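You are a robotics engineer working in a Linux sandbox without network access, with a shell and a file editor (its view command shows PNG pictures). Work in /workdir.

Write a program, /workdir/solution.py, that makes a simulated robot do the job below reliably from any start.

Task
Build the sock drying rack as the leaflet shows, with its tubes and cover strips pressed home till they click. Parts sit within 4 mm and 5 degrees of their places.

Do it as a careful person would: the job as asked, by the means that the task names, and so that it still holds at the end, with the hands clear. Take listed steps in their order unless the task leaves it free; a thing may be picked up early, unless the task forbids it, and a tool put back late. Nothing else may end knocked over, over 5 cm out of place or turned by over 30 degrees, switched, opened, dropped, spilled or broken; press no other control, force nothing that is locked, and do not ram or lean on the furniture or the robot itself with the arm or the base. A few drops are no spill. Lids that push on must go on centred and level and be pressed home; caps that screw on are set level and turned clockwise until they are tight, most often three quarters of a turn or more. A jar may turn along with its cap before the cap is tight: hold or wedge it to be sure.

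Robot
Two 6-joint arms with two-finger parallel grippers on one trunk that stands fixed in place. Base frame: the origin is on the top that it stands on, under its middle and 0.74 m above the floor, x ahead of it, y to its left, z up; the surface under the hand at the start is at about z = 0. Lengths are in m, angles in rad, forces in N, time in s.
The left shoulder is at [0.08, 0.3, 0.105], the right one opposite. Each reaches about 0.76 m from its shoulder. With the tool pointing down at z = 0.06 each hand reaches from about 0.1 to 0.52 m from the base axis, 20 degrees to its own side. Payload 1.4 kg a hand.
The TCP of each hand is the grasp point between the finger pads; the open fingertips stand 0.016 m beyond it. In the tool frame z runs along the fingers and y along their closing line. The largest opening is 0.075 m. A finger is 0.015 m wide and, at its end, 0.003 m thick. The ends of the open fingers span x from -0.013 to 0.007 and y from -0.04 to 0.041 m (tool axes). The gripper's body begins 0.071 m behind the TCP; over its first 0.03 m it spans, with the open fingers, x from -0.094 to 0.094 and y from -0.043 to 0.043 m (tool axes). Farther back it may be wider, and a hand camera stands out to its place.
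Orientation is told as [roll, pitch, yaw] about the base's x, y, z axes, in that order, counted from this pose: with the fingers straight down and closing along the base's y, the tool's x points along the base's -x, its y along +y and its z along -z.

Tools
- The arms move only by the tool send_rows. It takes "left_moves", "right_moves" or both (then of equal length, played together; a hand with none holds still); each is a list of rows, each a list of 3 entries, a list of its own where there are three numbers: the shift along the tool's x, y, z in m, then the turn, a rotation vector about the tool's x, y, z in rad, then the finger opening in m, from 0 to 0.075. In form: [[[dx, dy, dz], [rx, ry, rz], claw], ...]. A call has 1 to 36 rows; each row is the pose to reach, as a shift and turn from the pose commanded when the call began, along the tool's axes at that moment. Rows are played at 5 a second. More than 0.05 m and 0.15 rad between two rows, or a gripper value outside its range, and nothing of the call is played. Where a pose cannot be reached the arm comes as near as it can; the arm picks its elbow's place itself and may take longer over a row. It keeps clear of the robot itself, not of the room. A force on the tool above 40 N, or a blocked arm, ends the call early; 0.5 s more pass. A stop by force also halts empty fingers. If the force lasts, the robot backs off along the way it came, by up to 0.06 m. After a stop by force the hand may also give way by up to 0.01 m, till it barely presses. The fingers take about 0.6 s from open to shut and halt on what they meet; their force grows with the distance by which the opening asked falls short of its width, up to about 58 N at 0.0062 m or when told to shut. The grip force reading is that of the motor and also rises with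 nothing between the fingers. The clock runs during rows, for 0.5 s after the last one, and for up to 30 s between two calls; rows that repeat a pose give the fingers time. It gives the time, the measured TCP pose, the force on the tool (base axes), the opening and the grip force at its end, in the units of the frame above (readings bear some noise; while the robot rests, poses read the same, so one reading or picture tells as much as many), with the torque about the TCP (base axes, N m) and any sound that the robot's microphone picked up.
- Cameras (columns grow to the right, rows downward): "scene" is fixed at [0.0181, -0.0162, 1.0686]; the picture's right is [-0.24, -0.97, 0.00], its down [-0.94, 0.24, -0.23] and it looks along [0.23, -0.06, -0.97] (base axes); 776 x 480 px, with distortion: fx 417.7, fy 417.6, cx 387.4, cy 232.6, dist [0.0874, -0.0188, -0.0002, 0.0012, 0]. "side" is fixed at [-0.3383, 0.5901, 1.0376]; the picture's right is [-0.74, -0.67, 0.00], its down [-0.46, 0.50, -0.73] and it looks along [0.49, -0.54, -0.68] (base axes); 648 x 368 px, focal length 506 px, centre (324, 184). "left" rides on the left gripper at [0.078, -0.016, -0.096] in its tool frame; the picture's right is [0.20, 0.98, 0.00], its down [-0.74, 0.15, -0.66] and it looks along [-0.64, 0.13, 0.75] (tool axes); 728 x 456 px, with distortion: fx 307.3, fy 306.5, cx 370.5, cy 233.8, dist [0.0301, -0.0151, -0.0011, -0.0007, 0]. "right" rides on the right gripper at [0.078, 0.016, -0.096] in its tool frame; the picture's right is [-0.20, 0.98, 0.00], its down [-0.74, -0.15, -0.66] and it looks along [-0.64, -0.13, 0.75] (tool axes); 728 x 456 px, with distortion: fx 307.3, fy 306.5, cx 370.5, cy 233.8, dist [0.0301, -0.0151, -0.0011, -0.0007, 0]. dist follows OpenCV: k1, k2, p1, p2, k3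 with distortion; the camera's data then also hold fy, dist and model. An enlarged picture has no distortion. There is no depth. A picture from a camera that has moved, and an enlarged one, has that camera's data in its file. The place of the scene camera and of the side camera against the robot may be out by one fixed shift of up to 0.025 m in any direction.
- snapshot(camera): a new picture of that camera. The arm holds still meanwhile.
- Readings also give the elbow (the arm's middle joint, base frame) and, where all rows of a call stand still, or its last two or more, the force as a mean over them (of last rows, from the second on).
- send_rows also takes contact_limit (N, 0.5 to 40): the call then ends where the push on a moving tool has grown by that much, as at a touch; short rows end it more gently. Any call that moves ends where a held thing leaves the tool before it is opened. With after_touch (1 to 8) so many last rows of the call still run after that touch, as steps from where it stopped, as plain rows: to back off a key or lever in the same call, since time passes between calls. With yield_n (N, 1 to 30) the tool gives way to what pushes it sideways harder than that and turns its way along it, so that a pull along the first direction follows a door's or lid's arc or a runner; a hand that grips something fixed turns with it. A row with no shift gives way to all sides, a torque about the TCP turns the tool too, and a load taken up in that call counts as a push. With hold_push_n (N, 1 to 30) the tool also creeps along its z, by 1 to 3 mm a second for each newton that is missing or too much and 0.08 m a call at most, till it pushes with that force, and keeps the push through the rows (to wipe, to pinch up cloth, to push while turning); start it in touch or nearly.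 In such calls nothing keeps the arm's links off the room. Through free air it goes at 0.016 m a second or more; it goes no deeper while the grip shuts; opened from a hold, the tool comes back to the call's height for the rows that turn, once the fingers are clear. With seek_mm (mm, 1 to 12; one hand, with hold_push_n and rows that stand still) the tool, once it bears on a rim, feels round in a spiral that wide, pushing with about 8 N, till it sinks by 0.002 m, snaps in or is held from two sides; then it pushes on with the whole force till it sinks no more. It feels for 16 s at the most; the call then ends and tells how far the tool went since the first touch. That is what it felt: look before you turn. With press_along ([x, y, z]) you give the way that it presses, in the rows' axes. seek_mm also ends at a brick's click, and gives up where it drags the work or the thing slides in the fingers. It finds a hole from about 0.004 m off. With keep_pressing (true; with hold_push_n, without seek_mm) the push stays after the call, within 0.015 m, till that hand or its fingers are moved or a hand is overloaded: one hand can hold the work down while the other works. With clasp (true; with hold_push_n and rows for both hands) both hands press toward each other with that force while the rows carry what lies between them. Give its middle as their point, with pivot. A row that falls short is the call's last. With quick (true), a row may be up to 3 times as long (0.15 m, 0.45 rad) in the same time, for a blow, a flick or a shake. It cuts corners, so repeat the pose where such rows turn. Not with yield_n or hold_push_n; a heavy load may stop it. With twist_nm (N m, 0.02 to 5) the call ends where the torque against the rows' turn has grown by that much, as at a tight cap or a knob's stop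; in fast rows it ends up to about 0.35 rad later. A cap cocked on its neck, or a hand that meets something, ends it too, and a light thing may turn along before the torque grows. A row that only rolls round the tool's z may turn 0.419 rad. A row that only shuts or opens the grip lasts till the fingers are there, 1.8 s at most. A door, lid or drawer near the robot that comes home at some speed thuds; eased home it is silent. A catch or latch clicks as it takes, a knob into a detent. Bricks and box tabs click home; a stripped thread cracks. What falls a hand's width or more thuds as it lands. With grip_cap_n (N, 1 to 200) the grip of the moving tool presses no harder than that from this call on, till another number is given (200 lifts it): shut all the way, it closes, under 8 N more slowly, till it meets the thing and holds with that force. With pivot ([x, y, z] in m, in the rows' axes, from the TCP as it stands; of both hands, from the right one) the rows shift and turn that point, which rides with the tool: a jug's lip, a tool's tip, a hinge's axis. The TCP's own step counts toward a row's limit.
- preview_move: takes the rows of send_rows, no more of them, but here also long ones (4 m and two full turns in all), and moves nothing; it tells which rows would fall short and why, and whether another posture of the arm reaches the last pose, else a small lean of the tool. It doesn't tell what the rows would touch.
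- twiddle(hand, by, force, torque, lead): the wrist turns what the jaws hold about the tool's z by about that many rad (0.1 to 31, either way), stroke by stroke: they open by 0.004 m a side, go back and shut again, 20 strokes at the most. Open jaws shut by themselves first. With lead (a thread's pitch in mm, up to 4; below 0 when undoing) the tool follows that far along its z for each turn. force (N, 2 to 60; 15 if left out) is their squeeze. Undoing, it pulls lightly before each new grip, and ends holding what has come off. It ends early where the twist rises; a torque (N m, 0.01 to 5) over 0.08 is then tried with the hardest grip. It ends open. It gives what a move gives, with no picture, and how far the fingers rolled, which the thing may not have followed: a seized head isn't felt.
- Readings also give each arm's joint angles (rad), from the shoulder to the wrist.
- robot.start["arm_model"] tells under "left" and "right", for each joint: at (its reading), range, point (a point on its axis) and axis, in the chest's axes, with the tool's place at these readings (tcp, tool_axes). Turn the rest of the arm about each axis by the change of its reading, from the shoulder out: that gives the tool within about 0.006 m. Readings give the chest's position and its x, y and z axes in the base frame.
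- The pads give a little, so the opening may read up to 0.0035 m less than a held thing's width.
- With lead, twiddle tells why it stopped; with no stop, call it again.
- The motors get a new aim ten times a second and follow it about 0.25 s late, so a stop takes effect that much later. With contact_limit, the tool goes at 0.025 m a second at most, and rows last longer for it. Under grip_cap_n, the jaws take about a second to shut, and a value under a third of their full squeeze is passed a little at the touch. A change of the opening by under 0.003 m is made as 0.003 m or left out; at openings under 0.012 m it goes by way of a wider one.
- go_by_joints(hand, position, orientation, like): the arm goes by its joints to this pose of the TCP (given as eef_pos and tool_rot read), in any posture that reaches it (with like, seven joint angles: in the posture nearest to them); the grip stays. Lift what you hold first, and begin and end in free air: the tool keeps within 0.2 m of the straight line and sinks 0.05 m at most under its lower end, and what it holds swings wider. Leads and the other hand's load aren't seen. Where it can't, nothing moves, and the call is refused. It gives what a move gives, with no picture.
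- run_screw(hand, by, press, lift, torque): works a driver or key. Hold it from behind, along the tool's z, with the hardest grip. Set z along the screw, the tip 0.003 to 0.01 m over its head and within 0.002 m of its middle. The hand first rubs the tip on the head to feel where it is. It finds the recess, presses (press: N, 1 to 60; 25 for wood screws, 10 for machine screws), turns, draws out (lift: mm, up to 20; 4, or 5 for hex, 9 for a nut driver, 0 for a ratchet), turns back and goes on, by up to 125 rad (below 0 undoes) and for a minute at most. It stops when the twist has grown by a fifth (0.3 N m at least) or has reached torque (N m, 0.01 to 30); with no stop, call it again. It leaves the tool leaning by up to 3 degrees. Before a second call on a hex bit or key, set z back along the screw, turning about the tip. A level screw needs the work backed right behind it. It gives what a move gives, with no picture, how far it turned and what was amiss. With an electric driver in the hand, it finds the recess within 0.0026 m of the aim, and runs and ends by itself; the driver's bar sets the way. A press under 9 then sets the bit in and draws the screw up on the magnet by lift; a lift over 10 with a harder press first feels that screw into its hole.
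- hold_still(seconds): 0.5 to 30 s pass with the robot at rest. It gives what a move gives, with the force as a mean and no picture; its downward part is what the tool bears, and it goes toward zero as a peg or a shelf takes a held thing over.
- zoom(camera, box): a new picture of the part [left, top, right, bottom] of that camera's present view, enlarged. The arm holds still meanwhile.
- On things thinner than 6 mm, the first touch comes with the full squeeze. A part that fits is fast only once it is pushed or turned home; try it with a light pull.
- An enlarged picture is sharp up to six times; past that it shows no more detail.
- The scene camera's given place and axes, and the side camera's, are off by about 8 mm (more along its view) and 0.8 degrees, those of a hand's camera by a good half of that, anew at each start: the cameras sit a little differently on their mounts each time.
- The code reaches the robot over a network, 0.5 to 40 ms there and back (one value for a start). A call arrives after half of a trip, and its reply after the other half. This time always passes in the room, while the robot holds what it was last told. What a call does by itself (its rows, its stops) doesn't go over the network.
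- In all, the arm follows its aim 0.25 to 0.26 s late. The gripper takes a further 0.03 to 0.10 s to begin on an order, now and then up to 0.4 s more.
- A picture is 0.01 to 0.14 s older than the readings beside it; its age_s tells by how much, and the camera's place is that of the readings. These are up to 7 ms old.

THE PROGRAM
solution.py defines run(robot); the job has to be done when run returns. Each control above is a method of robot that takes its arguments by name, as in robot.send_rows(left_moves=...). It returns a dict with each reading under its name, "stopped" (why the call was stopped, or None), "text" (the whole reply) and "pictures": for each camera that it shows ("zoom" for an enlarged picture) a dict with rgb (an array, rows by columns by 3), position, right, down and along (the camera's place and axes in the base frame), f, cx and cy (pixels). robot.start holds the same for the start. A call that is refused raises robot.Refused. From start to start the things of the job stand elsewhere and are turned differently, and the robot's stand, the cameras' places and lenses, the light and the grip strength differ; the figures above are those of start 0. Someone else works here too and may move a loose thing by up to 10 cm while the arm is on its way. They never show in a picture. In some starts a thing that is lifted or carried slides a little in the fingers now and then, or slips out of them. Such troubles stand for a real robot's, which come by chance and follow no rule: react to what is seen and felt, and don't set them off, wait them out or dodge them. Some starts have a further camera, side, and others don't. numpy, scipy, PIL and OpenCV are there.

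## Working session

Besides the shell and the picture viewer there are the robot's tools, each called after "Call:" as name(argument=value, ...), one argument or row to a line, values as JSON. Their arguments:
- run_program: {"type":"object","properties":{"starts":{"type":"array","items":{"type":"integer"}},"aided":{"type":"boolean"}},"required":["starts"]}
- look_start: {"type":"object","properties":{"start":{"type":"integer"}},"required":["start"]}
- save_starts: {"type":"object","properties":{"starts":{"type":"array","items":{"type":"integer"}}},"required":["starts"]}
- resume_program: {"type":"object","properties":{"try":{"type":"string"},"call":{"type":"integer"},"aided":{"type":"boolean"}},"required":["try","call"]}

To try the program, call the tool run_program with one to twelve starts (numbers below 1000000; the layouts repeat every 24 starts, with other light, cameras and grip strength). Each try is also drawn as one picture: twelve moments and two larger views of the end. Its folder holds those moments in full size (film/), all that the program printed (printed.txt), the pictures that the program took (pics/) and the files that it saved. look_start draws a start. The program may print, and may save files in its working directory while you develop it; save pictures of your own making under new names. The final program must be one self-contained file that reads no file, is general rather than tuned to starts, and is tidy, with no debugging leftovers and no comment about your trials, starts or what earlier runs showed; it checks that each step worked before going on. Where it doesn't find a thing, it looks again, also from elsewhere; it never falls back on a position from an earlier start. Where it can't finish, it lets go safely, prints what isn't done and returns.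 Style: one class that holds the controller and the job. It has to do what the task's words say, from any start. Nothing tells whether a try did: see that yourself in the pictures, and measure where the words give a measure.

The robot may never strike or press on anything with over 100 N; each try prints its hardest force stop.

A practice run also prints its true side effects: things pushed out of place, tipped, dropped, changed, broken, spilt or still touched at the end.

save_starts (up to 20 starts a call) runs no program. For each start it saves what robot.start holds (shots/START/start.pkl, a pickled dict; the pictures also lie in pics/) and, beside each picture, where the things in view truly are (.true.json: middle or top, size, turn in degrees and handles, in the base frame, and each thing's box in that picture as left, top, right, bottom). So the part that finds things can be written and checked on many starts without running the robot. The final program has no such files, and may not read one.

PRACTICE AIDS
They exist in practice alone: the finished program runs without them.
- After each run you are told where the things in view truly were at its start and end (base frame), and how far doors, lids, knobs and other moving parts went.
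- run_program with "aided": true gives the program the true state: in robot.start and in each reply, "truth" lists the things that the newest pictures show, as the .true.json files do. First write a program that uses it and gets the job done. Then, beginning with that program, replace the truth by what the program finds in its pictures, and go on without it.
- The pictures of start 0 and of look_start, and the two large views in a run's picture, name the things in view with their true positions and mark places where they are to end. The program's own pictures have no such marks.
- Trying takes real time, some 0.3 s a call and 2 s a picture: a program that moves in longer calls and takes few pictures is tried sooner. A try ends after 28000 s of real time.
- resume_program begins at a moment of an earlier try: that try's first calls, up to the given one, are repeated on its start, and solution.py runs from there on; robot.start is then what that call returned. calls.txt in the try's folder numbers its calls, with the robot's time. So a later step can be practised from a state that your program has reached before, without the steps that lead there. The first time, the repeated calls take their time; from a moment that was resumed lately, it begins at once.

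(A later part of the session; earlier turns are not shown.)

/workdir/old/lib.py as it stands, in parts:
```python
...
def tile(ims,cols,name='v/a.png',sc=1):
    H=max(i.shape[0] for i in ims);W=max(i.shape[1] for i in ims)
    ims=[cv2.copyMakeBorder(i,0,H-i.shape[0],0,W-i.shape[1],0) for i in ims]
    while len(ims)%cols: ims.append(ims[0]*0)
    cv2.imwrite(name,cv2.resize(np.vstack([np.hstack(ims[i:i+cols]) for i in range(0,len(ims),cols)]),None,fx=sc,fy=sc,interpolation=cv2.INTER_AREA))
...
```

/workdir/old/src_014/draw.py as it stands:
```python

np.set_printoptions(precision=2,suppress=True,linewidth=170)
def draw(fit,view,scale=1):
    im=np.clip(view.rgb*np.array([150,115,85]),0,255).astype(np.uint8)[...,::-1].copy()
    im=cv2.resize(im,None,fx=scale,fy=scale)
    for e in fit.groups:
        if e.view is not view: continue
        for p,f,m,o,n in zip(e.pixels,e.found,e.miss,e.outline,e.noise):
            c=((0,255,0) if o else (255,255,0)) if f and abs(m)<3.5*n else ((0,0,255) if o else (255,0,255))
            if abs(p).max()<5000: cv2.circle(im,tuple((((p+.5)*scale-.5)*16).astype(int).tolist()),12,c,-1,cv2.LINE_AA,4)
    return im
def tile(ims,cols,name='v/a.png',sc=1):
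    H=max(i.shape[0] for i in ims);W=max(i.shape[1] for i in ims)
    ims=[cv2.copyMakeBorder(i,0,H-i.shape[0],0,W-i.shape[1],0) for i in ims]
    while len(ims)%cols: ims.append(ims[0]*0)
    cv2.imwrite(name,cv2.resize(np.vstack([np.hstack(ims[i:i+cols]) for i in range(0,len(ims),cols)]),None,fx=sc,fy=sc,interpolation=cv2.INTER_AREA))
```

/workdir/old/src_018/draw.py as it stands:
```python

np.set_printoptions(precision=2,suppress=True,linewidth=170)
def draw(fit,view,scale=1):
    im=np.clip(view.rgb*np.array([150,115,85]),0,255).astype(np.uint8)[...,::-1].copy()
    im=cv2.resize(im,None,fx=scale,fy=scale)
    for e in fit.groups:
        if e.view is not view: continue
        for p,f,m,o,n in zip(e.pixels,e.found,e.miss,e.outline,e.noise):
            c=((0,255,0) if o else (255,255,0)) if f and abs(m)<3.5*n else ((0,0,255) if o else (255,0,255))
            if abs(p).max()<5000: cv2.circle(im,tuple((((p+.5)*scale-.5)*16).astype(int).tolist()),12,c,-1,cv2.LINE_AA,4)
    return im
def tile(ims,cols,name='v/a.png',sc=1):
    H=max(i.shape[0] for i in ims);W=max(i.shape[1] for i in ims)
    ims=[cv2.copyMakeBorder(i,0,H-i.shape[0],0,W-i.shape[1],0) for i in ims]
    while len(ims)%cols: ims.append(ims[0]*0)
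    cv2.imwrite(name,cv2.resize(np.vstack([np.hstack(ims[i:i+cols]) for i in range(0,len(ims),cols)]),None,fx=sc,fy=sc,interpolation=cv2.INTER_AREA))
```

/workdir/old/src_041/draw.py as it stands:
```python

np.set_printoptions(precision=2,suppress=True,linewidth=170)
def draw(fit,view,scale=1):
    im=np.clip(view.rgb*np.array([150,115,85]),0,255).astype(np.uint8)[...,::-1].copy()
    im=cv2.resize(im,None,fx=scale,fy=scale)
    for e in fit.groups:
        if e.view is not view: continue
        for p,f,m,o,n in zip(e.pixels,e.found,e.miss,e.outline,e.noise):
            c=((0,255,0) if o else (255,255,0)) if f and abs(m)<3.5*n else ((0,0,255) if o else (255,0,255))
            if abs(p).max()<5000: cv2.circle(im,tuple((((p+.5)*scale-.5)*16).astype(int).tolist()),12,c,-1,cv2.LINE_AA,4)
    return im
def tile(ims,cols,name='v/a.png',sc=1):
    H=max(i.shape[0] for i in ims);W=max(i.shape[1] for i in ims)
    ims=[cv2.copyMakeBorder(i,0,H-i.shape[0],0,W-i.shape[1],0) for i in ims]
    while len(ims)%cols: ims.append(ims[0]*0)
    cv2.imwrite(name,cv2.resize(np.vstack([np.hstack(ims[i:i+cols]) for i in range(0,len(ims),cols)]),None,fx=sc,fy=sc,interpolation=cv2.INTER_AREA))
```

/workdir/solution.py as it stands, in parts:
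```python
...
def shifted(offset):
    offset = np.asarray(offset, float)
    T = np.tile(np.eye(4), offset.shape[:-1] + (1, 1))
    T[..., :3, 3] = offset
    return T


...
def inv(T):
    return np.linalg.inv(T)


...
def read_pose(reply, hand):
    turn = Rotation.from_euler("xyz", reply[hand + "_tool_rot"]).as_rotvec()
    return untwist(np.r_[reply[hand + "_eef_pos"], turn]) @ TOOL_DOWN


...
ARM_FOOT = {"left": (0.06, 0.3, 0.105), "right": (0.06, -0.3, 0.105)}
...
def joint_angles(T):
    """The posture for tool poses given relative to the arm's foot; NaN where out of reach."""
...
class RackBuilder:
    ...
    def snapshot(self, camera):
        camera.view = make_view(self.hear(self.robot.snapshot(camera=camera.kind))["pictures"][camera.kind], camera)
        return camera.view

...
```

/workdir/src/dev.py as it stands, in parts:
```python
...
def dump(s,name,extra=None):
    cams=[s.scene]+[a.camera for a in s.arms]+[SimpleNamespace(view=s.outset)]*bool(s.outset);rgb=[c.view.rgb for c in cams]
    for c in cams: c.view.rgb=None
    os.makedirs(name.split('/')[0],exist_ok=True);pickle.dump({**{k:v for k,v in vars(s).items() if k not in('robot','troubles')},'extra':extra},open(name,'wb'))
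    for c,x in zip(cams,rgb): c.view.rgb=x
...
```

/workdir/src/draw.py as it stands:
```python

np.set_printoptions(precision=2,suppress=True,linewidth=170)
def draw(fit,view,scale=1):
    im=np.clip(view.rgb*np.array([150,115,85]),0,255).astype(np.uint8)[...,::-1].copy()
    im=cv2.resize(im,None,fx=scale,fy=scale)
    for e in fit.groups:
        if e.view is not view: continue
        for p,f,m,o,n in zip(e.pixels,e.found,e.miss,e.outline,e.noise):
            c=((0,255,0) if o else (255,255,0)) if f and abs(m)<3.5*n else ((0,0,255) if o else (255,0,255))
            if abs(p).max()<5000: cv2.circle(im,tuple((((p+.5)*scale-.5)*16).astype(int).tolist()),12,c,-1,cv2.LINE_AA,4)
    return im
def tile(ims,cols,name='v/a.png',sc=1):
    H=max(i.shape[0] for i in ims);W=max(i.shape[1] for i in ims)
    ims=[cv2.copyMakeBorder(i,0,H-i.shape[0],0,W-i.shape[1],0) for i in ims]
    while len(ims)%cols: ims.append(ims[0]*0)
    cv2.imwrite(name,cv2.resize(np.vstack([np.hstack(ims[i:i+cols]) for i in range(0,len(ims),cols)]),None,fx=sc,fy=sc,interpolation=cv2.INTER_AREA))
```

```bash
cd /workdir && sed -n 1630,1872p solution.py; sed -n 1024,1036p solution.py; awk '$2>215 && $2<360' runs/041_start2060/calls.txt | awk '{printf "%s:%s:%s ",$1,int($2),substr($4,1,4)}'; echo; ls runs/041_start2060/pics | grep png | awk -F_ '$1>95 && $1<200' | sed 's/.png//' | tr '\n' ' '
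```

```text
    # ------------------------------------------------------------ choosing

    def visits(self, arm, part, place, grasps):
        """Costs and turns of the best visits by each grasp, to the part or to a seat for it. Over the table, a held
        part may be let go a little early. After a failure, chance has a say in the choice."""
        pose = shifted(0.005 * UP * bool(arm.load and not place.parent)) @ where(place)
        costs, turns = best_visits(arm, part.kind, pose, grasps, self.obstacles(arm, part), place is not part)
        return costs + self.rng.uniform(0, 2 * part.failures, len(costs)), turns

    def efforts(self, part, place):
        """What it costs each arm, by each grasp, to take a part where it is or to put it into a seat."""
        return np.array([self.visits(arm, part, place, HANDLING[part.kind].grasps)[0] for arm in self.arms])

    def best_turn(self, arm, part, place, grasp):
        cost, turn = self.visits(arm, part, place, grasp[None])
        if np.isinf(cost[0]):
            raise RuntimeError("the place is out of reach")
        return turn[0]

    def free_seats(self, kind):
        return [seat for seat in self.seats[kind] if not any(part.seat is seat for part in self.kit)]

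    def bare_spots(self, part):
        """Some places on the bare table where a part can be laid down; what rolls is not, unless it has fallen."""
        if part.kind in ("tube", "rod") and not part.astray:
            return []
        poses = shifted(self.rng.uniform((0.12, -0.6, 0), (0.48, 0.6, 0), (800, 3)))
        lying = self.rng.choice(LAYING[part.kind][:None if part.astray else 1], len(poses))
        poses = poses @ turned(2, self.rng.uniform(0, np.pi, len(poses))) @ lying
        beads = load_beads(part.kind, inv(poses))
        obstacles = obstacles_of([self.body] + [thing for thing in self.things if thing is not part])
        free = distance_to(obstacles, beads[..., :3], beads[..., 3]) > 0.03
        on_top = np.all((beads[..., :2] > self.table[0]) & (beads[..., :2] < self.table[1]), axis=(1, 2))
        poses = poses[free & on_top & is_bare(self.scene.view, beads).all(1)]
        return [make_thing("seat", pose) for pose in poses[:12 + 6 * part.failures]]

    def choose(self, kind):
        """The next part of a kind to move: with which arm, by which grasp, and where to.
        If no grasp suits both its place and its seat, it is first laid down somewhere handier."""
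        how, seats = HANDLING[kind], self.free_seats(kind)
        parts = [part for part in self.of_kind(kind) if not part.seat]
        take = np.array([self.efforts(part, part) for part in parts]) + how.awkward
        give = np.array([self.efforts(parts[0], seat) for seat in seats])
        direct = np.minimum((take[:, None] + give).min((2, 3)), 1e3)
        cramped = [min(np.linalg.norm(where(seat)[:2, 3] - foot[:2]) for foot in ARM_FOOT.values()) for seat in seats]
        urgency = direct + 10 * ramp(np.array(cramped), 0.25, 0.05)  # what will hem an arm in comes last
        urgency -= 100 * np.array([[part.astray or part.parent is self.base] for part in parts])
        i, j = min(zip(*linear_sum_assignment(direct)), key=lambda pair: urgency[pair])
        options = [(take[i] + give[j], seats[j])]
        for spot in self.bare_spots(parts[i]) if direct[i, j] > 2 * DETOUR else ():
            via = self.efforts(parts[i], spot)
            options.append((take[i] + via + (via + give[j] + how.awkward).min(initial=100) + DETOUR, spot))
        costs, seat = min(options, key=lambda option: option[0].min())
        side, grasp = np.unravel_index(costs.argmin(), costs.shape)
        return self.arms[side], parts[i], how.grasps[grasp], seat

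    def destination(self, arm):
        """Where a part goes that is still held after a mishap: the oftener it failed, the sooner back down."""
        part = arm.load
        seats, spares = self.free_seats(part.kind), [part.origin] + self.bare_spots(part)
        costs = [self.visits(arm, part, seat, self.grasp_of(arm)[None])[0][0]
                 + (seat in spares) * 20 * (1.7 - arm.failures) for seat in seats + spares]
        return (seats + spares)[np.argmin(costs)]

    # ------------------------------------------------------------ handling parts

    def grasp_of(self, arm):
        return inv(where(arm.load)) @ where(arm.tool)

    def grips(self, arm, part):
        sideways = abs(where(part)[:3, 2] @ where(arm.tool)[:3, 1]) > 0.7
        return -0.004 < arm.gap - HANDLING[part.kind].widths[int(sideways)] < 0.003

    def take_hold(self, arm, part, grasp):
        """Notes that the part rides on the grip, a frame at the TCP whose x runs along the part."""
        x, _, z = np.ptp(HANDLING[part.kind].ends, axis=0) @ grasp[:3, :3]
        arm.load, arm.failures = part, 0
        arm.held_at = arm.grip.local = turned(1, np.arctan2(-z, x))
        put(part, where(arm.tool) @ inv(grasp), arm.grip, None)

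    def set_down(self, part, seat):
        """Notes that the part rests in a place."""
        put(part, where(seat), seat.parent and lineage(seat)[-1], play_of(part, 2, 1) + spread((0, 0, 2), (0, 1, 0)))
        part.seat = seat if seat in self.seats.get(part.kind, ()) else None

    def opening_for(self, arm, part, T):
        """The opening that leaves the fingers at T most room between a part, perhaps askew, and its neighbours."""
        q, obstacles = posture(arm, T)[None], obstacles_of([self.body] + self.things)
        gaps = HANDLING[part.kind].opening + np.arange(0, 0.029, 0.004)
        room = np.concatenate([distance_to(obstacles, *arm_beads(arm, q, gap)) for gap in gaps])
        return gaps[np.argmax(np.minimum(room, 0.008) - 0.1 * gaps)]

    def pick(self, arm, part, grasp):
        turn = self.best_turn(arm, part, part, grasp)
        arm.opening = self.opening_for(arm, part, where(part) @ turn @ grasp)
        ready = easy_posture(arm, stations(part.kind, where(part) @ turn @ grasp)[0])
        self.travel(arm, ready)
        self.settle(arm, ready)
        part.play, expected = play_of(part, 2, 1) + part.astray * spread(2, 1), where(part)
        fit = self.look(arm, [part], [part], None if part.parent or part.kind == "tube" else part)
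        if self.gone(fit, [part]) or np.abs(misplacement(part, expected)).max() > 0.01:
            raise RuntimeError(f"the {part.kind} is no longer where it was")
        self.glide(arm, where(part) @ turn @ grasp, within=0.002)
        miss = twist(inv(where(part) @ turn @ grasp) @ where(arm.tool))
        self.play(arm, [arm.q] * 3, 0)
        part.origin = make_thing("seat", part.local, part.parent)
        if not self.grips(arm, part):
            self.in_vain.append(core_of(part).mean(0))
            self.lose(part)
            raise RuntimeError(f"the fingers missed the {part.kind}")
        self.take_hold(arm, part, grasp @ untwist(miss * (1, 0, 1, 0, 1, 0)))
        above = stations(part.kind, where(arm.tool))[3]
        arm.lifted = easy_posture(arm, above)
        self.glide(arm, above)

    def look_at_work(self, arm, seat, sliding=None):
        """Looks at the part in work together with its seat and what bears that."""
        bearers = lineage(seat)[1:]
        around = self.group_of(bearers[-1]) if bearers else []
        for thing in bearers:
            thing.local = thing.seat.local if thing.seat else levelled(thing.local)
            thing.play = play_of(thing, 0.3, 0.2) if thing.parent else play_of(thing, 1.5, 0.7)
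        loose = bearers + [self.part] * (arm.load is None and not self.part.clicks)
        fit = self.look(arm, loose, around + [self.part], sliding)
        if self.gone(fit, around) or self.gone(fit, [self.part]):
            raise RuntimeError(f"the {self.part.kind} or its seat is not where it should be")

    def line_up(self, arm, seat, turn):
        """Brings the held part to hover exactly over its seat."""
        part = arm.load
        self.look_at_work(arm, seat, arm.grip)
        for attempt in range(6):
            hover = shifted((HANDLING[part.kind].depth + HOVER) * UP) @ where(seat) @ turn
            self.settle(arm, easy_posture(arm, hover @ self.grasp_of(arm), inv(self.grasp_of(arm))[:3, 3]))
            self.look_at_work(arm, seat, arm.grip)
            off = np.linalg.norm(misplacement(part, where(seat) @ turn)[:, :2], axis=1).max()
            if off < (0.0008 if part.kind == "strip" else 0.0012) + 0.0001 * attempt or not seat.parent:
                break

    def press(self, arm, T, point, force):
        q = posture(arm, T)
        slant = SLANTS[press_costs(arm, q[None]).argmin()]
        aim = np.clip(q + press_offset(arm, q, point, force, slant), Q_LOW, Q_HIGH)
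        return self.play(arm, paced(arm.command, aim, 0.008) + [aim] * 2)

    def press_home(self, arm, part, T, point):
        """Presses ever harder till the part clicks, then eases off."""
        for force in PRESSES:
            if not part.clicks and (arm.load is None or self.grips(arm, part)):
                with contextlib.suppress(RuntimeError):
                    self.press(arm, T, point, force)
        self.play(arm, paced(arm.command, posture(arm, T), 0.015))

    def insert(self, arm, seat, turn):
        """Lowers the lined-up part, with a wiggle if it catches on a rim, and tells whether it went in."""
        part, depth = arm.load, HANDLING[arm.load.kind].depth
        T = where(seat) @ turn @ self.grasp_of(arm)
        rest = max(depth - 0.01, 0)
        entered = shifted(rest * UP) @ T

        def height():
            return misplacement(part, where(seat) @ turn)[:, 2].max()

        self.glide(arm, entered, 0.006)
        if height() > rest + 0.004:
            self.shake(arm, posture(arm, shifted(((where(arm.tool) - T)[2, 3] - 0.003) * UP) @ T), 1.5)
            self.press(arm, entered, entered[:3, 3], 6)
            if height() > rest + 0.006:
                return False
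        self.glide(arm, T, 0.006)
        self.press(arm, T, T[:3, 3], 6)
        if not part.clicks:
            self.look_at_work(arm, seat)
        aside = np.abs(misplacement(part, where(seat) @ turn).mean(0)[:2]).max()
        return part.clicks or not seat.parent or (height() < max(depth - 0.0075, 0.0045) and aside < 0.005)

    def draw_out(self, arm, seat, turn):
        """Lifts a part that seems to have missed its seat. If the rack comes along, it is set back down instead."""
        rack, T, depth = self.group_of(self.base), where(arm.tool), HANDLING[arm.load.kind].depth
        engaged = seat.parent is self.base and misplacement(arm.load, where(seat) @ turn)[:, 2].min() < depth - 0.005
        self.glide(arm, shifted((depth + 0.01) * UP) @ T)
        stuck = engaged and self.gone(self.look(arm, [self.base], rack), rack)
        if stuck:
            self.glide(arm, T, 0.006)
        return not stuck

    def release(self, arm, seat):
        """Lets go of the held part in a seat and takes the hand away."""
        part = arm.load
        self.play(arm, paced(arm.command, arm.q, 0.015))
        self.play(arm, [arm.q] * 2, HANDLING[part.kind].opening)
        self.set_down(part, seat)
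        arm.load = None
        self.glide(arm, stations(part.kind, where(arm.tool))[0])

    def place(self, arm, seat):
        part = arm.load
        turn = self.best_turn(arm, part, seat, self.grasp_of(arm))
        self.travel(arm, easy_posture(arm, stations(part.kind, where(seat) @ turn @ self.grasp_of(arm))[3]))
        self.post_watcher(arm, seat)
        for _ in range(3):
            self.line_up(arm, seat, turn)
            if self.insert(arm, seat, turn) or not self.draw_out(arm, seat, turn):
                break
        else:
            raise RuntimeError(f"the {part.kind} does not go in")
        if seat in self.seats["tube"]:
            self.press_home(arm, part, where(seat) @ turn @ self.grasp_of(arm), where(seat)[:3, 3])
        self.release(arm, seat)
        if not part.clicks:
            self.look_at_work(arm, seat)
        if seat in self.seats["rail"]:
            cover = self.seats["strip"][self.seats["rail"].index(seat)]
            put(cover, where(part) @ shifted(RAIL_TOP * UP), part, None)

    def press_with_fingertips(self, part):
        """Presses on a seated part, at one spot after the other, till it clicks."""
        how = HANDLING["spot"]
        for spot in PRESS_SPOTS[part.kind]:
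            point = apply(where(part), spot)
            visits = [best_visits(arm, "spot", shifted(point), how.grasps, self.obstacles(arm, part), True)
                      for arm in self.arms]
            costs = np.array([cost + how.awkward for cost, _ in visits])
            if part.clicks or np.isinf(costs.min()):
                continue
            costs += self.rng.uniform(0, part.failures, costs.shape)
            side, grasp = np.unravel_index(costs.argmin(), costs.shape)
            arm, touch = self.arms[side], visits[side][1][grasp] @ how.grasps[grasp]
            self.park(self.other(arm))
            arm.opening = 0
            self.travel(arm, easy_posture(arm, stations("spot", shifted(point) @ touch)[3]))
            self.look_at_work(arm, part.seat)
            point = apply(where(part), spot)
            _, T, hover, above = stations("spot", shifted(point) @ touch)
            self.settle(arm, posture(arm, hover), 3)
            self.glide(arm, T, 0.006)
            self.press_home(arm, part, T, point)
            self.glide(arm, above)
        if not part.clicks:
            raise RuntimeError(f"the {part.kind} does not click")

    # ------------------------------------------------------------ the whole job



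def stations(kind, T):
    """Where the tool passes when it takes or sets down a part at T: empty, there, hovering, and clear above."""
    depth = HANDLING[kind].depth
    lean = T[..., 2:3, 1]
    between_fingers = unit(UP - lean * T[..., :3, 1] - lean ** 2 * T[..., :3, 2])
    away = T @ shifted((0, 0, -0.055)) if kind == "tube" else shifted(0.045 * between_fingers) @ T
    return away, T, shifted((depth + HOVER) * UP) @ T, shifted((depth + 0.035) * UP) @ T


def press_offset(arm, q, point, force, slant=0.0):
    """By how much the motors' aim has to lead the posture q for the tool to press down at a point.
108:219:send 109:220:send 110:220:snap 111:220:zoom 112:226:send 113:228:send 114:232:send 115:232:snap 116:232:zoom 117:235:send 118:235:send 119:236:send 120:237:send 121:238:send 122:241:send 123:248:send 124:250:send 125:256:send 126:256:snap 127:256:zoom 128:256:zoom 129:262:send 130:262:snap 131:262:zoom 132:262:zoom 133:267:send 134:267:snap 135:267:zoom 136:267:zoom 137:272:send 138:272:snap 139:272:zoom 140:272:zoom 141:277:send 142:277:snap 143:277:zoom 144:277:zoom 145:279:send 146:281:send 147:283:send 148:283:snap 149:283:zoom 150:283:zoom 151:286:send 152:288:send 153:291:send 154:291:send 155:292:send 156:294:send 157:300:send 158:305:send 159:309:send 160:312:send 161:312:snap 162:312:zoom 163:320:send 164:321:send 165:325:send 166:325:snap 167:325:zoom 168:327:send 169:328:send 170:329:send 171:330:send 172:331:send 173:333:send 174:339:send 175:345:send 176:348:send 177:348:snap 178:348:zoom 179:348:zoom 180:355:send 181:355:snap 182:355:zoom 183:355:zoom 
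103_right 104_zoom 105_zoom 108_right 109_zoom 110_zoom 112_right 113_zoom 114_zoom 119_right 120_zoom 121_zoom 135_scene 136_zoom 141_right 142_zoom 153_right 154_zoom 155_zoom 158_right 159_zoom 160_zoom 162_right 163_zoom 164_zoom 166_right 167_zoom 168_zoom 171_right 172_zoom 173_zoom 177_right 178_zoom 179_zoom 192_scene 193_zoom 197_right 198_zoom 
```

```bash
cd /workdir && ls runs/041_start2060/pics | grep png | awk -F_ '$1>195 && $1<260' | sed 's/.png//' | tr '\n' ' '; python3 -c "
from lib import *
d='runs/041_start2060/pics/'
fs='135_scene 141_right 142_zoom 153_right 154_zoom 192_scene 197_right 198_zoom'.split()
import glob
fs+= [os.path.basename(f)[:-4] for f in sorted(glob.glob(d+'2*png')) ][:4]
ims=[cv2.imread(d+f+'.png') for f in fs]
for i,f in zip(ims,fs): cv2.putText(i,f,(5,25),0,.9,(0,255,255),2)
tile(ims,3,'v/a.png',.7)"
```

```text
197_right 198_zoom 210_right 211_zoom 212_zoom 214_right 215_zoom 216_zoom 218_right 219_zoom 220_zoom 222_right 223_zoom 224_zoom 227_right 228_zoom 229_zoom 231_right 232_zoom 233_zoom 235_right 236_zoom 237_zoom 248_scene 249_zoom 250_zoom 251_zoom 252_zoom 253_zoom 254_zoom 255_zoom 256_zoom 257_zoom 258_zoom 259_zoom 
```

View /workdir/v/a.png

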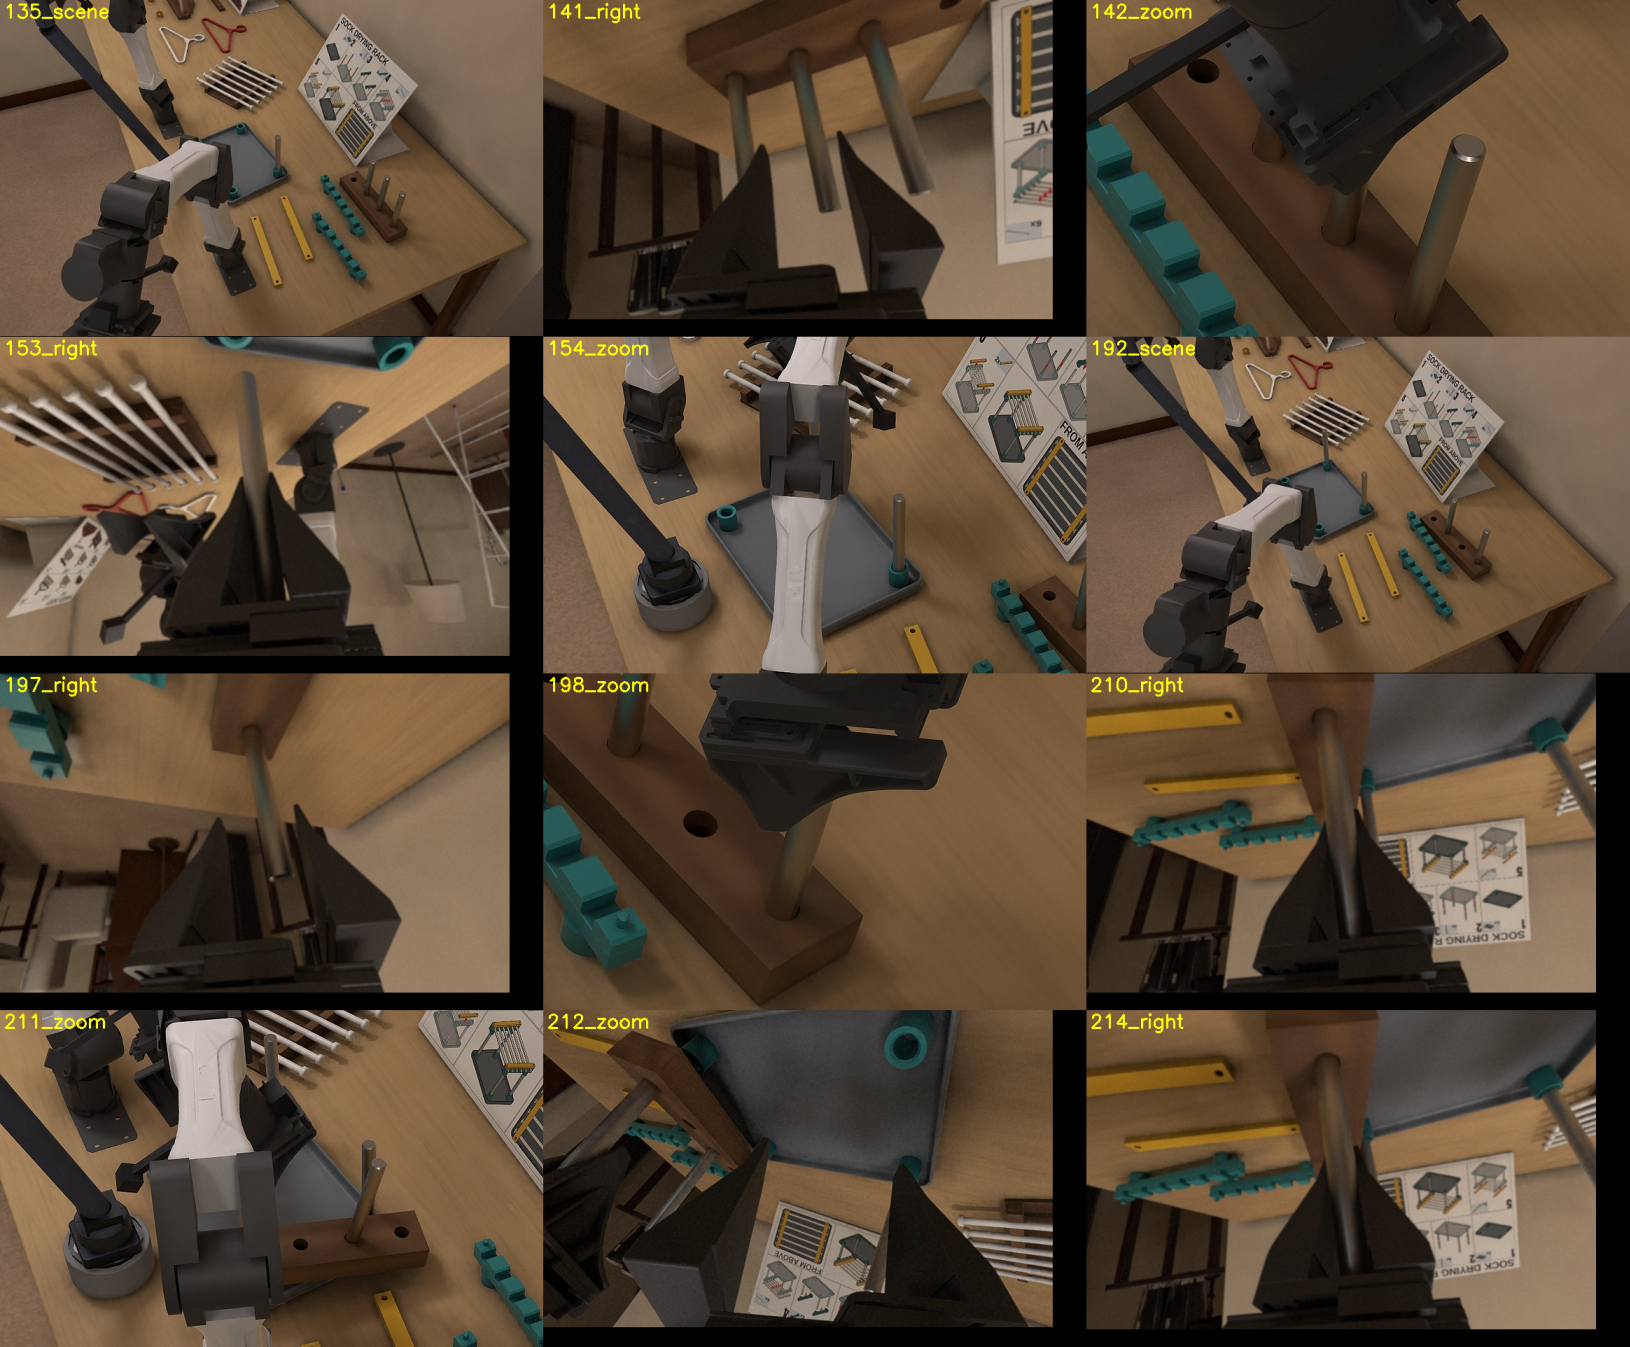

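```bash
cd /workdir && sed -n 817,906p solution.py; sed -n 1000,1024p solution.py; sed -n 1050,1088p solution.py; sed -n 321,331p solution.py; ls runs/041_start1028/pics | grep png | grep -v zoom| sed 's/.png//' | tr '\n' ' '
```

```text
# ---------------------------------------------------------------- planning

def chain(*beads):
    """Spheres (x, y, z, radius); between two given ones comes the count of steps from one to the next."""
    steps = [np.linspace(a, b, count + 1)[1:] for a, count, b in zip(beads[::2], beads[1::2], beads[2::2])]
    return np.vstack([beads[0], *steps])


def bar_grasps(height, offsets):
    """Tool poses across a lying bar, and how awkward each is."""
    offset, tilt = (grid.ravel() for grid in np.meshgrid(offsets, np.radians(np.arange(-30, 46, 7.5))))
    poses = shifted(np.outer(offset, EX) + height * UP) @ turned(1, -tilt) @ TOOL_DOWN
    return poses, ((offset - 0.01) / 0.06) ** 2 + (tilt / 0.7) ** 2


def side_grasps(middle, height, offsets):
    """The same across a bar that lies on its side, facing either end."""
    poses, awkward = bar_grasps(height, offsets)
    return shifted(middle * UP) @ turned(0, np.pi / 2) @ either_way(2, poses), np.tile(awkward, 2)


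def tube_grasps(heights, tilts, short=0.0):
    """Tool poses on a standing tube, with the TCP so much short of its axis, and how awkward each is."""
    height, tilt = (grid.ravel() for grid in np.meshgrid(heights, np.radians(tilts)))
    poses = shifted(np.outer(height, UP) - np.outer(short * np.sign(tilt), EX)) @ turned(1, -tilt) @ TOOL_DOWN
    return poses, ((height - 0.085) / 0.06) ** 2 + ((np.abs(tilt) - 0.6) / 0.5) ** 2


def with_makeshifts(usual, makeshifts):
    """Adds grasps that are meant for a part which has fallen."""
    return np.concatenate([usual[0], makeshifts[0]]), np.r_[usual[1], makeshifts[1] + 25]


def fingertip_poses():
    """Tool poses that put the lowest corner of the shut fingertips on a spot."""
    tilt, roll = (np.radians(grid.ravel()) for grid in np.meshgrid(np.arange(5, 56, 5), np.arange(-135, 181, 45)))
    corners = np.outer(0.0015 + 0.004 * np.cos(roll), EX) + 0.0145 * UP
    return turned(1, -tilt) @ TOOL_DOWN @ turned(2, roll) @ shifted(-corners), (tilt / 0.6) ** 2 + (roll / 3) ** 2


def either_way(axis, turns):
    """The given turns of a part, each also with its ends swapped about that axis."""
    return np.concatenate([turns, turned(axis, np.pi) @ turns])


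def handling(widths, opening, depth, grasps, alike, beads, ends, leeway=(0,)):
    """How a kind of part is handled: `widths` are the gaps of a grip along its y and its z, `depth` is how far it
    goes into its seat, `alike` are the turns that leave it looking the same, and `leeway` the steps by which
    the hand may be askew where reach is short."""
    return SimpleNamespace(widths=widths, opening=opening, depth=depth, grasps=grasps[0], awkward=grasps[1],
                           alike=alike, beads=np.vstack(beads), ends=np.array(ends, float), leeway=np.array(leeway))


SPINS = np.radians(np.arange(0, 360, 12))
LEEWAY = range(-4, 5)
ALONG_BAR = np.linspace(-0.08, 0.08, 9)
TUBE_GRASPS = with_makeshifts(tube_grasps((0.085, 0.1, 0.12, 0.14), np.arange(15, 70, 9)),
                              tube_grasps((0.09, 0.115, 0.14), (-90, -75, -60, -47, 60, 70, 80, 90), 0.0085))
RAIL_GRASPS = with_makeshifts(bar_grasps(0.033, ALONG_BAR), side_grasps(0.028, 0.007, (-0.034, 0, 0.034)))
ROD_GRASPS = with_makeshifts(bar_grasps(0.006, (-0.085, -0.06, -0.03, 0, 0.03, 0.06, 0.085)),
                             bar_grasps(0.0095, (-0.085, -0.04, 0, 0.04, 0.085)))
STRIP_GRASPS = with_makeshifts(bar_grasps(0.0175, ALONG_BAR), side_grasps(STRIP_TOP / 2, 0.0175, ALONG_BAR[::2]))
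HANDLING = {
    "tube": handling((0.016, 0.016), 0.046, 0.028, TUBE_GRASPS, either_way(0, turned(2, SPINS)),
                     [chain((0, 0, 0.008, TUBE_R), 9, (0, 0, 0.152, TUBE_R))], [(0, 0, 0), (0, 0, 0.06)]),
    "rail": handling((0.02, 0.022), 0.042, 0.017, RAIL_GRASPS, either_way(2, [np.eye(4)]),
                     [chain((-0.1, 0, 0.029, 0.012), 12, (0.1, 0, 0.029, 0.012)),
                      chain((-SOCKET_Y, 0, 0.012, 0.014), 1, (SOCKET_Y, 0, 0.012, 0.014))],
                     [(-SOCKET_Y, 0, 0), (SOCKET_Y, 0, 0)], LEEWAY),
    "rod": handling((0.01, 0.01), 0.028, 0.012, ROD_GRASPS, either_way(2, turned(0, SPINS)),
                    [chain((-0.126, 0, 0, 0.006), 18, (0.126, 0, 0, 0.006))], [(-SOCKET_X, 0, 0), (SOCKET_X, 0, 0)]),
    "strip": handling((0.02, 0.01), 0.042, 0.008, STRIP_GRASPS, either_way(2, [np.eye(4)]),
                      [chain((-0.103, y, 0.005, 0.005), 12, (0.103, y, 0.005, 0.005)) for y in (-0.005, 0.005)],
                      [(-PEG_X, 0, 0), (PEG_X, 0, 0)], LEEWAY)}
HANDLING["tube"].alike[len(SPINS):, 2, 3] = TUBE_LENGTH
HANDLING["spot"] = handling((0, 0), 0, 0.006, fingertip_poses(), turned(2, SPINS), [(0, 0, 0.005, 0)], [(0, 0, 0)])
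HOVER = 0.008  # gap under a part while it is lined up with its seat
LEAST_OUTREACH = 0.045
SLANTS = (0, 0.07, 0.14, 0.21, 0.28)
PRESSES = (14, 22, 28, 34)  # N, tried in turn till a part clicks

LINK_BEADS = {1: chain((0, 0, 0.19, 0.038), 2, (0, 0, 0.27, 0.045)),
              2: chain((-0.03, 0, 0.02, 0.07), 1, (-0.06, 0, 0.1, 0.04), 3, (-0.06, 0, 0.245, 0.045)),
              3: chain((-0.02, 0, 0.07, 0.06))}
PALM_BEADS = np.vstack([chain((-0.05, 0, -0.18, 0.045), 2, (-0.05, 0, -0.11, 0.042))]
                       + [chain((-0.084, y, -0.076, 0.016), 3, (-0.004, y, -0.076, 0.016)) for y in (-0.032, 0, 0.032)])
FINGER_BEADS = chain((-0.002, 0, -0.05, 0.0105), 4, (0.004, 0, -0.014, 0.0035), 4, (0.005, 0, 0.013, 0.002), 1,
                     (-0.003, 0, 0.013, 0.002), 4, (-0.025, 0, -0.016, 0.003), 3, (-0.045, 0, -0.043, 0.008), 3,


def outreach(q):
    """How far the wrist stands out from the arm's upright axis; near it, the arm's yaw is ill defined."""
    wrist = link_frames(q)[..., 4, :, 3]
    return wrist[..., 0] * np.cos(q[..., 0]) + wrist[..., 1] * np.sin(q[..., 0])


def posture(arm, T):
    return motor_angles(arm.hand, arm.errors, T @ inv(arm.bias))


def easy_posture(arm, T, pivot=(0, 0, 0)):
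    """Postures that bring the tool to T, swung outward about a point of it as far as the wrist's limit demands."""
    out = T[..., :3, 3] - T[..., :3, :3] @ TCP_OFFSET - ARM_FOOT[arm.hand]
    yaw, T = np.arctan2(out[..., 1], out[..., 0]), T @ shifted(pivot)
    for _ in range(9):
        q = posture(arm, T @ inv(shifted(pivot)))
        excess = np.nan_to_num(np.maximum(q[..., 3] - Q_HIGH[3], (Q_LOW[2] - q[..., 2]) / 3) + 0.04, nan=0.15)
        if np.all(excess < 0.002):
            break
        swing = turned(2, yaw) @ turned(1, -0.8 * np.clip(excess, 0, 0.25)) @ turned(2, -yaw)
        T[..., :3, :3] = (swing @ T)[..., :3, :3]
    return q

    return np.array(costs)


def visit_costs(arm, kind, poses, grasps, obstacles, seating):
    """How hard it is to take or seat a part at poses, given in rows with one for each grasp; inf if impossible."""
    T = (poses @ grasps).reshape(-1, 4, 4)
    costs = np.full(len(T), np.inf)
    able = np.flatnonzero(headroom(joint_angles(inv(shifted(ARM_FOOT[arm.hand])) @ T)) > -0.1)
    away, at, hover, above = stations(kind, T[able])
    q = np.array([easy_posture(arm, away), posture(arm, at), posture(arm, hover), easy_posture(arm, above)])
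    room = headroom(q[1:3]).min(0)
    good = (room > 0.04) & (headroom(q).min(0) > 0.01) & (outreach(q).min(0) > LEAST_OUTREACH)
    able, q, room = able[good], q[:, good], room[good]
    if len(able):
        how, load = HANDLING[kind], load_beads(kind, grasps[able % len(grasps)])
        space = np.min([clearance(arm, q[0], how.opening, None, obstacles) - 0.006,
                        clearance(arm, q[1], how.opening, None, obstacles),
                        clearance(arm, q[3], how.widths[0], load, obstacles) - 0.006], 0)
        stretch = 2 * ramp(q[2, :, 2], 1.0, 0.4) + ramp(np.abs(q[1, :, 4]), 0.7, 1.3) + ramp(outreach(q[1]), 0.13, 0.04)
        guard = np.min([guard_clearance(arm, postures) for postures in q], 0)
        effort = (3 * ramp(space, 0.012, 0) ** 3 + 2 * ramp(room, 0.2, 0.04) ** 2 + 2 * stretch ** 2
                  + 16 * ramp(guard, 0.035, -0.005) ** 2 + (space < 0.0005) * (50 - 5000 * space))
        costs[able] = np.where((space > -0.0018) & (guard > -0.005), effort, np.inf)
        if seating and kind in ("tube", "spot"):
            costs[able] += np.minimum(press_costs(arm, q[1]).min(0), np.inf if kind == "spot" else 8)
    return costs.reshape(len(poses), -1)


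def best_visits(arm, kind, pose, grasps, obstacles, seating=False):
    """For each grasp: the least cost of a visit to a part at that pose, and the turn of the part that gives it.
    Where reach is short, a bar is seated leaning over, or taken askew so that the fingers swing it round."""
    how = HANDLING[kind]
    if seating:
        askew = turned(0, np.outer(0.07 * how.leeway, np.ones(len(grasps))))
    else:
        askew = shifted(grasps[:, :3, 3]) @ turned(2, 0.17 * how.leeway)[:, None] @ shifted(-grasps[:, :3, 3])
    turns = (how.alike[:, None, None] @ askew).reshape(-1, *grasps.shape)
    steps = np.tile(np.abs(how.leeway), len(how.alike))[:, None]
    costs = visit_costs(arm, kind, pose @ turns, grasps, obstacles, seating) + 2 * (steps > 0) + 0.6 * steps ** 2


def holder_shape():
    ends = (-0.115, -0.03, 0), (0.115, 0.03, 0.032)
    return make_shape(box(*ends, WOOD, 0.006) + bulk(*ends))


def rest_shape():
    pieces = bulk((-0.08, -0.1075, 0), (0.08, 0.1075, 0.008))
    return make_shape(sum((bulk((s * 0.055, -0.1075, 0), (s * 0.075, 0.1075, 0.025)) for s in (-1, 1)), pieces))

000_left 000_right 000_scene 000_side 010_scene 030_scene 037_left 038_left 041_left 042_left 046_left 047_left 050_left 054_left 061_right 062_right 066_right 067_right 071_right 072_right 076_right 080_right 084_scene 085_scene 091_right 105_right 109_right 114_right 118_right 125_right 141_scene 147_right 159_right 164_right 168_right 172_right 179_right 193_scene 198_right 212_right 216_right 222_right 237_scene 249_scene 275_scene 299_left 309_scene 312_scene 356_scene 379_scene 412_scene 414_scene 437_scene 457_scene 490_scene 492_scene 518_scene 541_scene 574_scene 576_scene 602_scene 622_scene 652_scene 654_scene 680_scene 703_scene 736_scene 738_scene 764_scene 784_scene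 814_scene 816_scene 842_scene 865_scene 
```

```bash
cd /workdir && python3 -c "
from lib import *
d='runs/041_start1028/pics/'
fs='085_scene 091_right 141_scene 147_right 159_right 193_scene 198_right 212_right 237_scene 249_scene 309_scene 312_scene'.split()
ims=[cv2.imread(d+f+'.png') for f in fs]
for i,f in zip(ims,fs): cv2.putText(i,f,(5,25),0,.9,(0,255,255),2)
tile(ims,3,'v/a.png',.66)"
```

```text
(no output)
```

View /workdir/v/a.png

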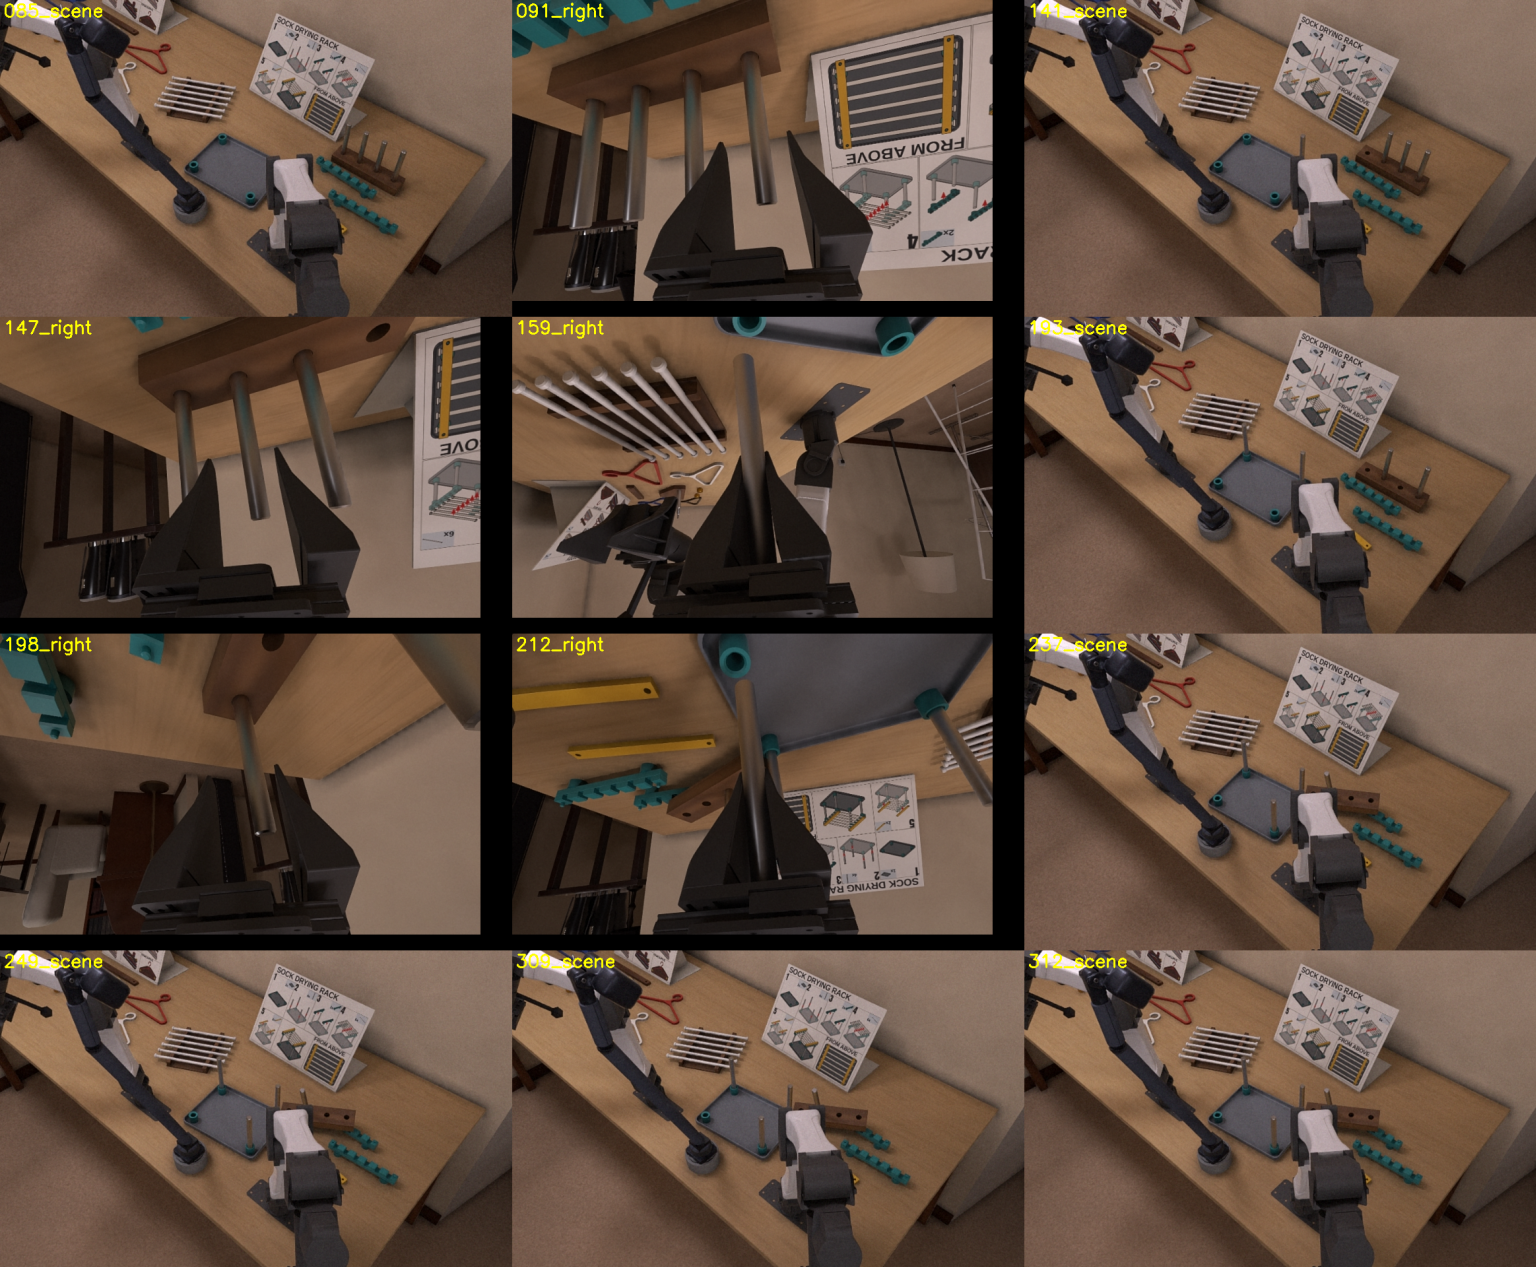

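```bash
cd /workdir && cat > exp/probe2.py <<'E'

import pickle
np.set_printoptions(precision=3,suppress=True,linewidth=170)
def run(robot):
    r=robot.start;T=read_pose(r,'right');q=joint_angles(inv(shifted(ARM_FOOT['right']))@T)
    print('pos',T[:3,3],'up in tool',T[2,:3],'q',q,'gap',r['right_finger_gap'],'F',r['right_ft_force'],r['right_ft_torque'])
    out=[r]+[robot.snapshot(camera=c) for c in('right','scene')]
    for t in out[-1].get('truth',[]):
        if 'tube' in t['name']: print(t['name'],t['centre'],t['tilt'],{k:v for k,v in t.items() if k not in('name','centre','tilt','box','size')})
    pickle.dump(out,open('probe.pkl','wb'))
E
cat old/final_041.py exp/probe2.py > solution.py; python3 -m py_compile solution.py
```

```text
(no output)
```

Call:
resume_program(
  try="041_start2060",
  call=173,
  aided=true,
)

```text
start 2060: the program ran to its end; ended at 334 s after 2 calls; force stops 0; side effects: socks tube3 is still touched; picture: runs/042_start2060/film.png
truly, at the start (base frame, m): rack base middle [0.202, 0.007, 0.017], turned 98.0 degrees; notched rail middle [0.323, -0.392, 0.024], turned -176.0 degrees; notched rail middle [0.399, -0.282, 0.024], turned -1.0 degrees; drying rod middle [0.279, 0.324, 0.023], turned -63.0 degrees; drying rod middle [0.309, 0.34, 0.023], turned -63.0 degrees; drying rod middle [0.339, 0.355, 0.023], turned -63.0 degrees; drying rod middle [0.37, 0.371, 0.023], turned -63.0 degrees; drying rod middle [0.4, 0.386, 0.023], turned -63.0 degrees; drying rod middle [0.43, 0.401, 0.023], turned -63.0 degrees; upright tube middle [0.475, -0.223, 0.085], turned -88.0 degrees; upright tube middle [0.477, -0.283, 0.085], turned -88.0 degrees; upright tube middle [0.479, -0.343, 0.085], turned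 -85.0 degrees; upright tube middle [0.482, -0.402, 0.085], turned -88.0 degrees; cover strip middle [0.154, -0.315, 0.005], turned 173.0 degrees; cover strip middle [0.258, -0.283, 0.005], turned -7.0 degrees; tube holder middle [0.479, -0.312, 0.016], turned -88.0 degrees
truly, at the end (base frame, m): rack base middle [0.202, 0.007, 0.017], turned 98.0 degrees; notched rail middle [0.323, -0.392, 0.024], turned -176.0 degrees; notched rail middle [0.399, -0.282, 0.024], turned -1.0 degrees; drying rod middle [0.279, 0.324, 0.023], turned -63.0 degrees; drying rod middle [0.309, 0.34, 0.023], turned -63.0 degrees; drying rod middle [0.339, 0.355, 0.023], turned -63.0 degrees; drying rod middle [0.37, 0.371, 0.023], turned -63.0 degrees; drying rod middle [0.4, 0.386, 0.023], turned -63.0 degrees; drying rod middle [0.43, 0.401, 0.023], turned -63.0 degrees; upright tube middle [0.292, -0.094, 0.086], turned 60.0 degrees; upright tube middle [0.45, -0.284, 0.137], turned -79.0 degrees; upright tube middle [0.263, 0.128, 0.086], turned 40.0 degrees; upright tube middle [0.475, -0.407, 0.141], turned -89.0 degrees; cover strip middle [0.154, -0.315, 0.005], turned 173.0 degrees; cover strip middle [0.258, -0.283, 0.005], turned -7.0 degrees; tube holder middle [0.457, -0.315, 0.069], turned -80.0 degrees
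pos [ 0.486 -0.412  0.153] up in tool [-0.407  0.064 -0.911] q [-0.235  0.467  1.14   1.17   0.223  0.682] gap 0.0135 F [-8.0, 1.0, -8.7] [-0.32, -0.13, -0.03]
upright tube [0.292, -0.094, 0.086] 0 {'yaw': 60.0, 'foot_top_z': [0.006, 0.166]}
upright tube [0.45, -0.284, 0.137] 2 {'yaw': -79.0, 'foot_top_z': [0.057, 0.217]}
upright tube [0.263, 0.128, 0.086] 0 {'yaw': 40.0, 'foot_top_z': [0.006, 0.166]}
upright tube [0.475, -0.407, 0.141] 4 {'yaw': -89.0, 'foot_top_z': [0.06, 0.221]}
tube holder [0.457, -0.315, 0.069] 2 {'yaw': -80.0, 'foot_top_z': [0.05, 0.088]}
```

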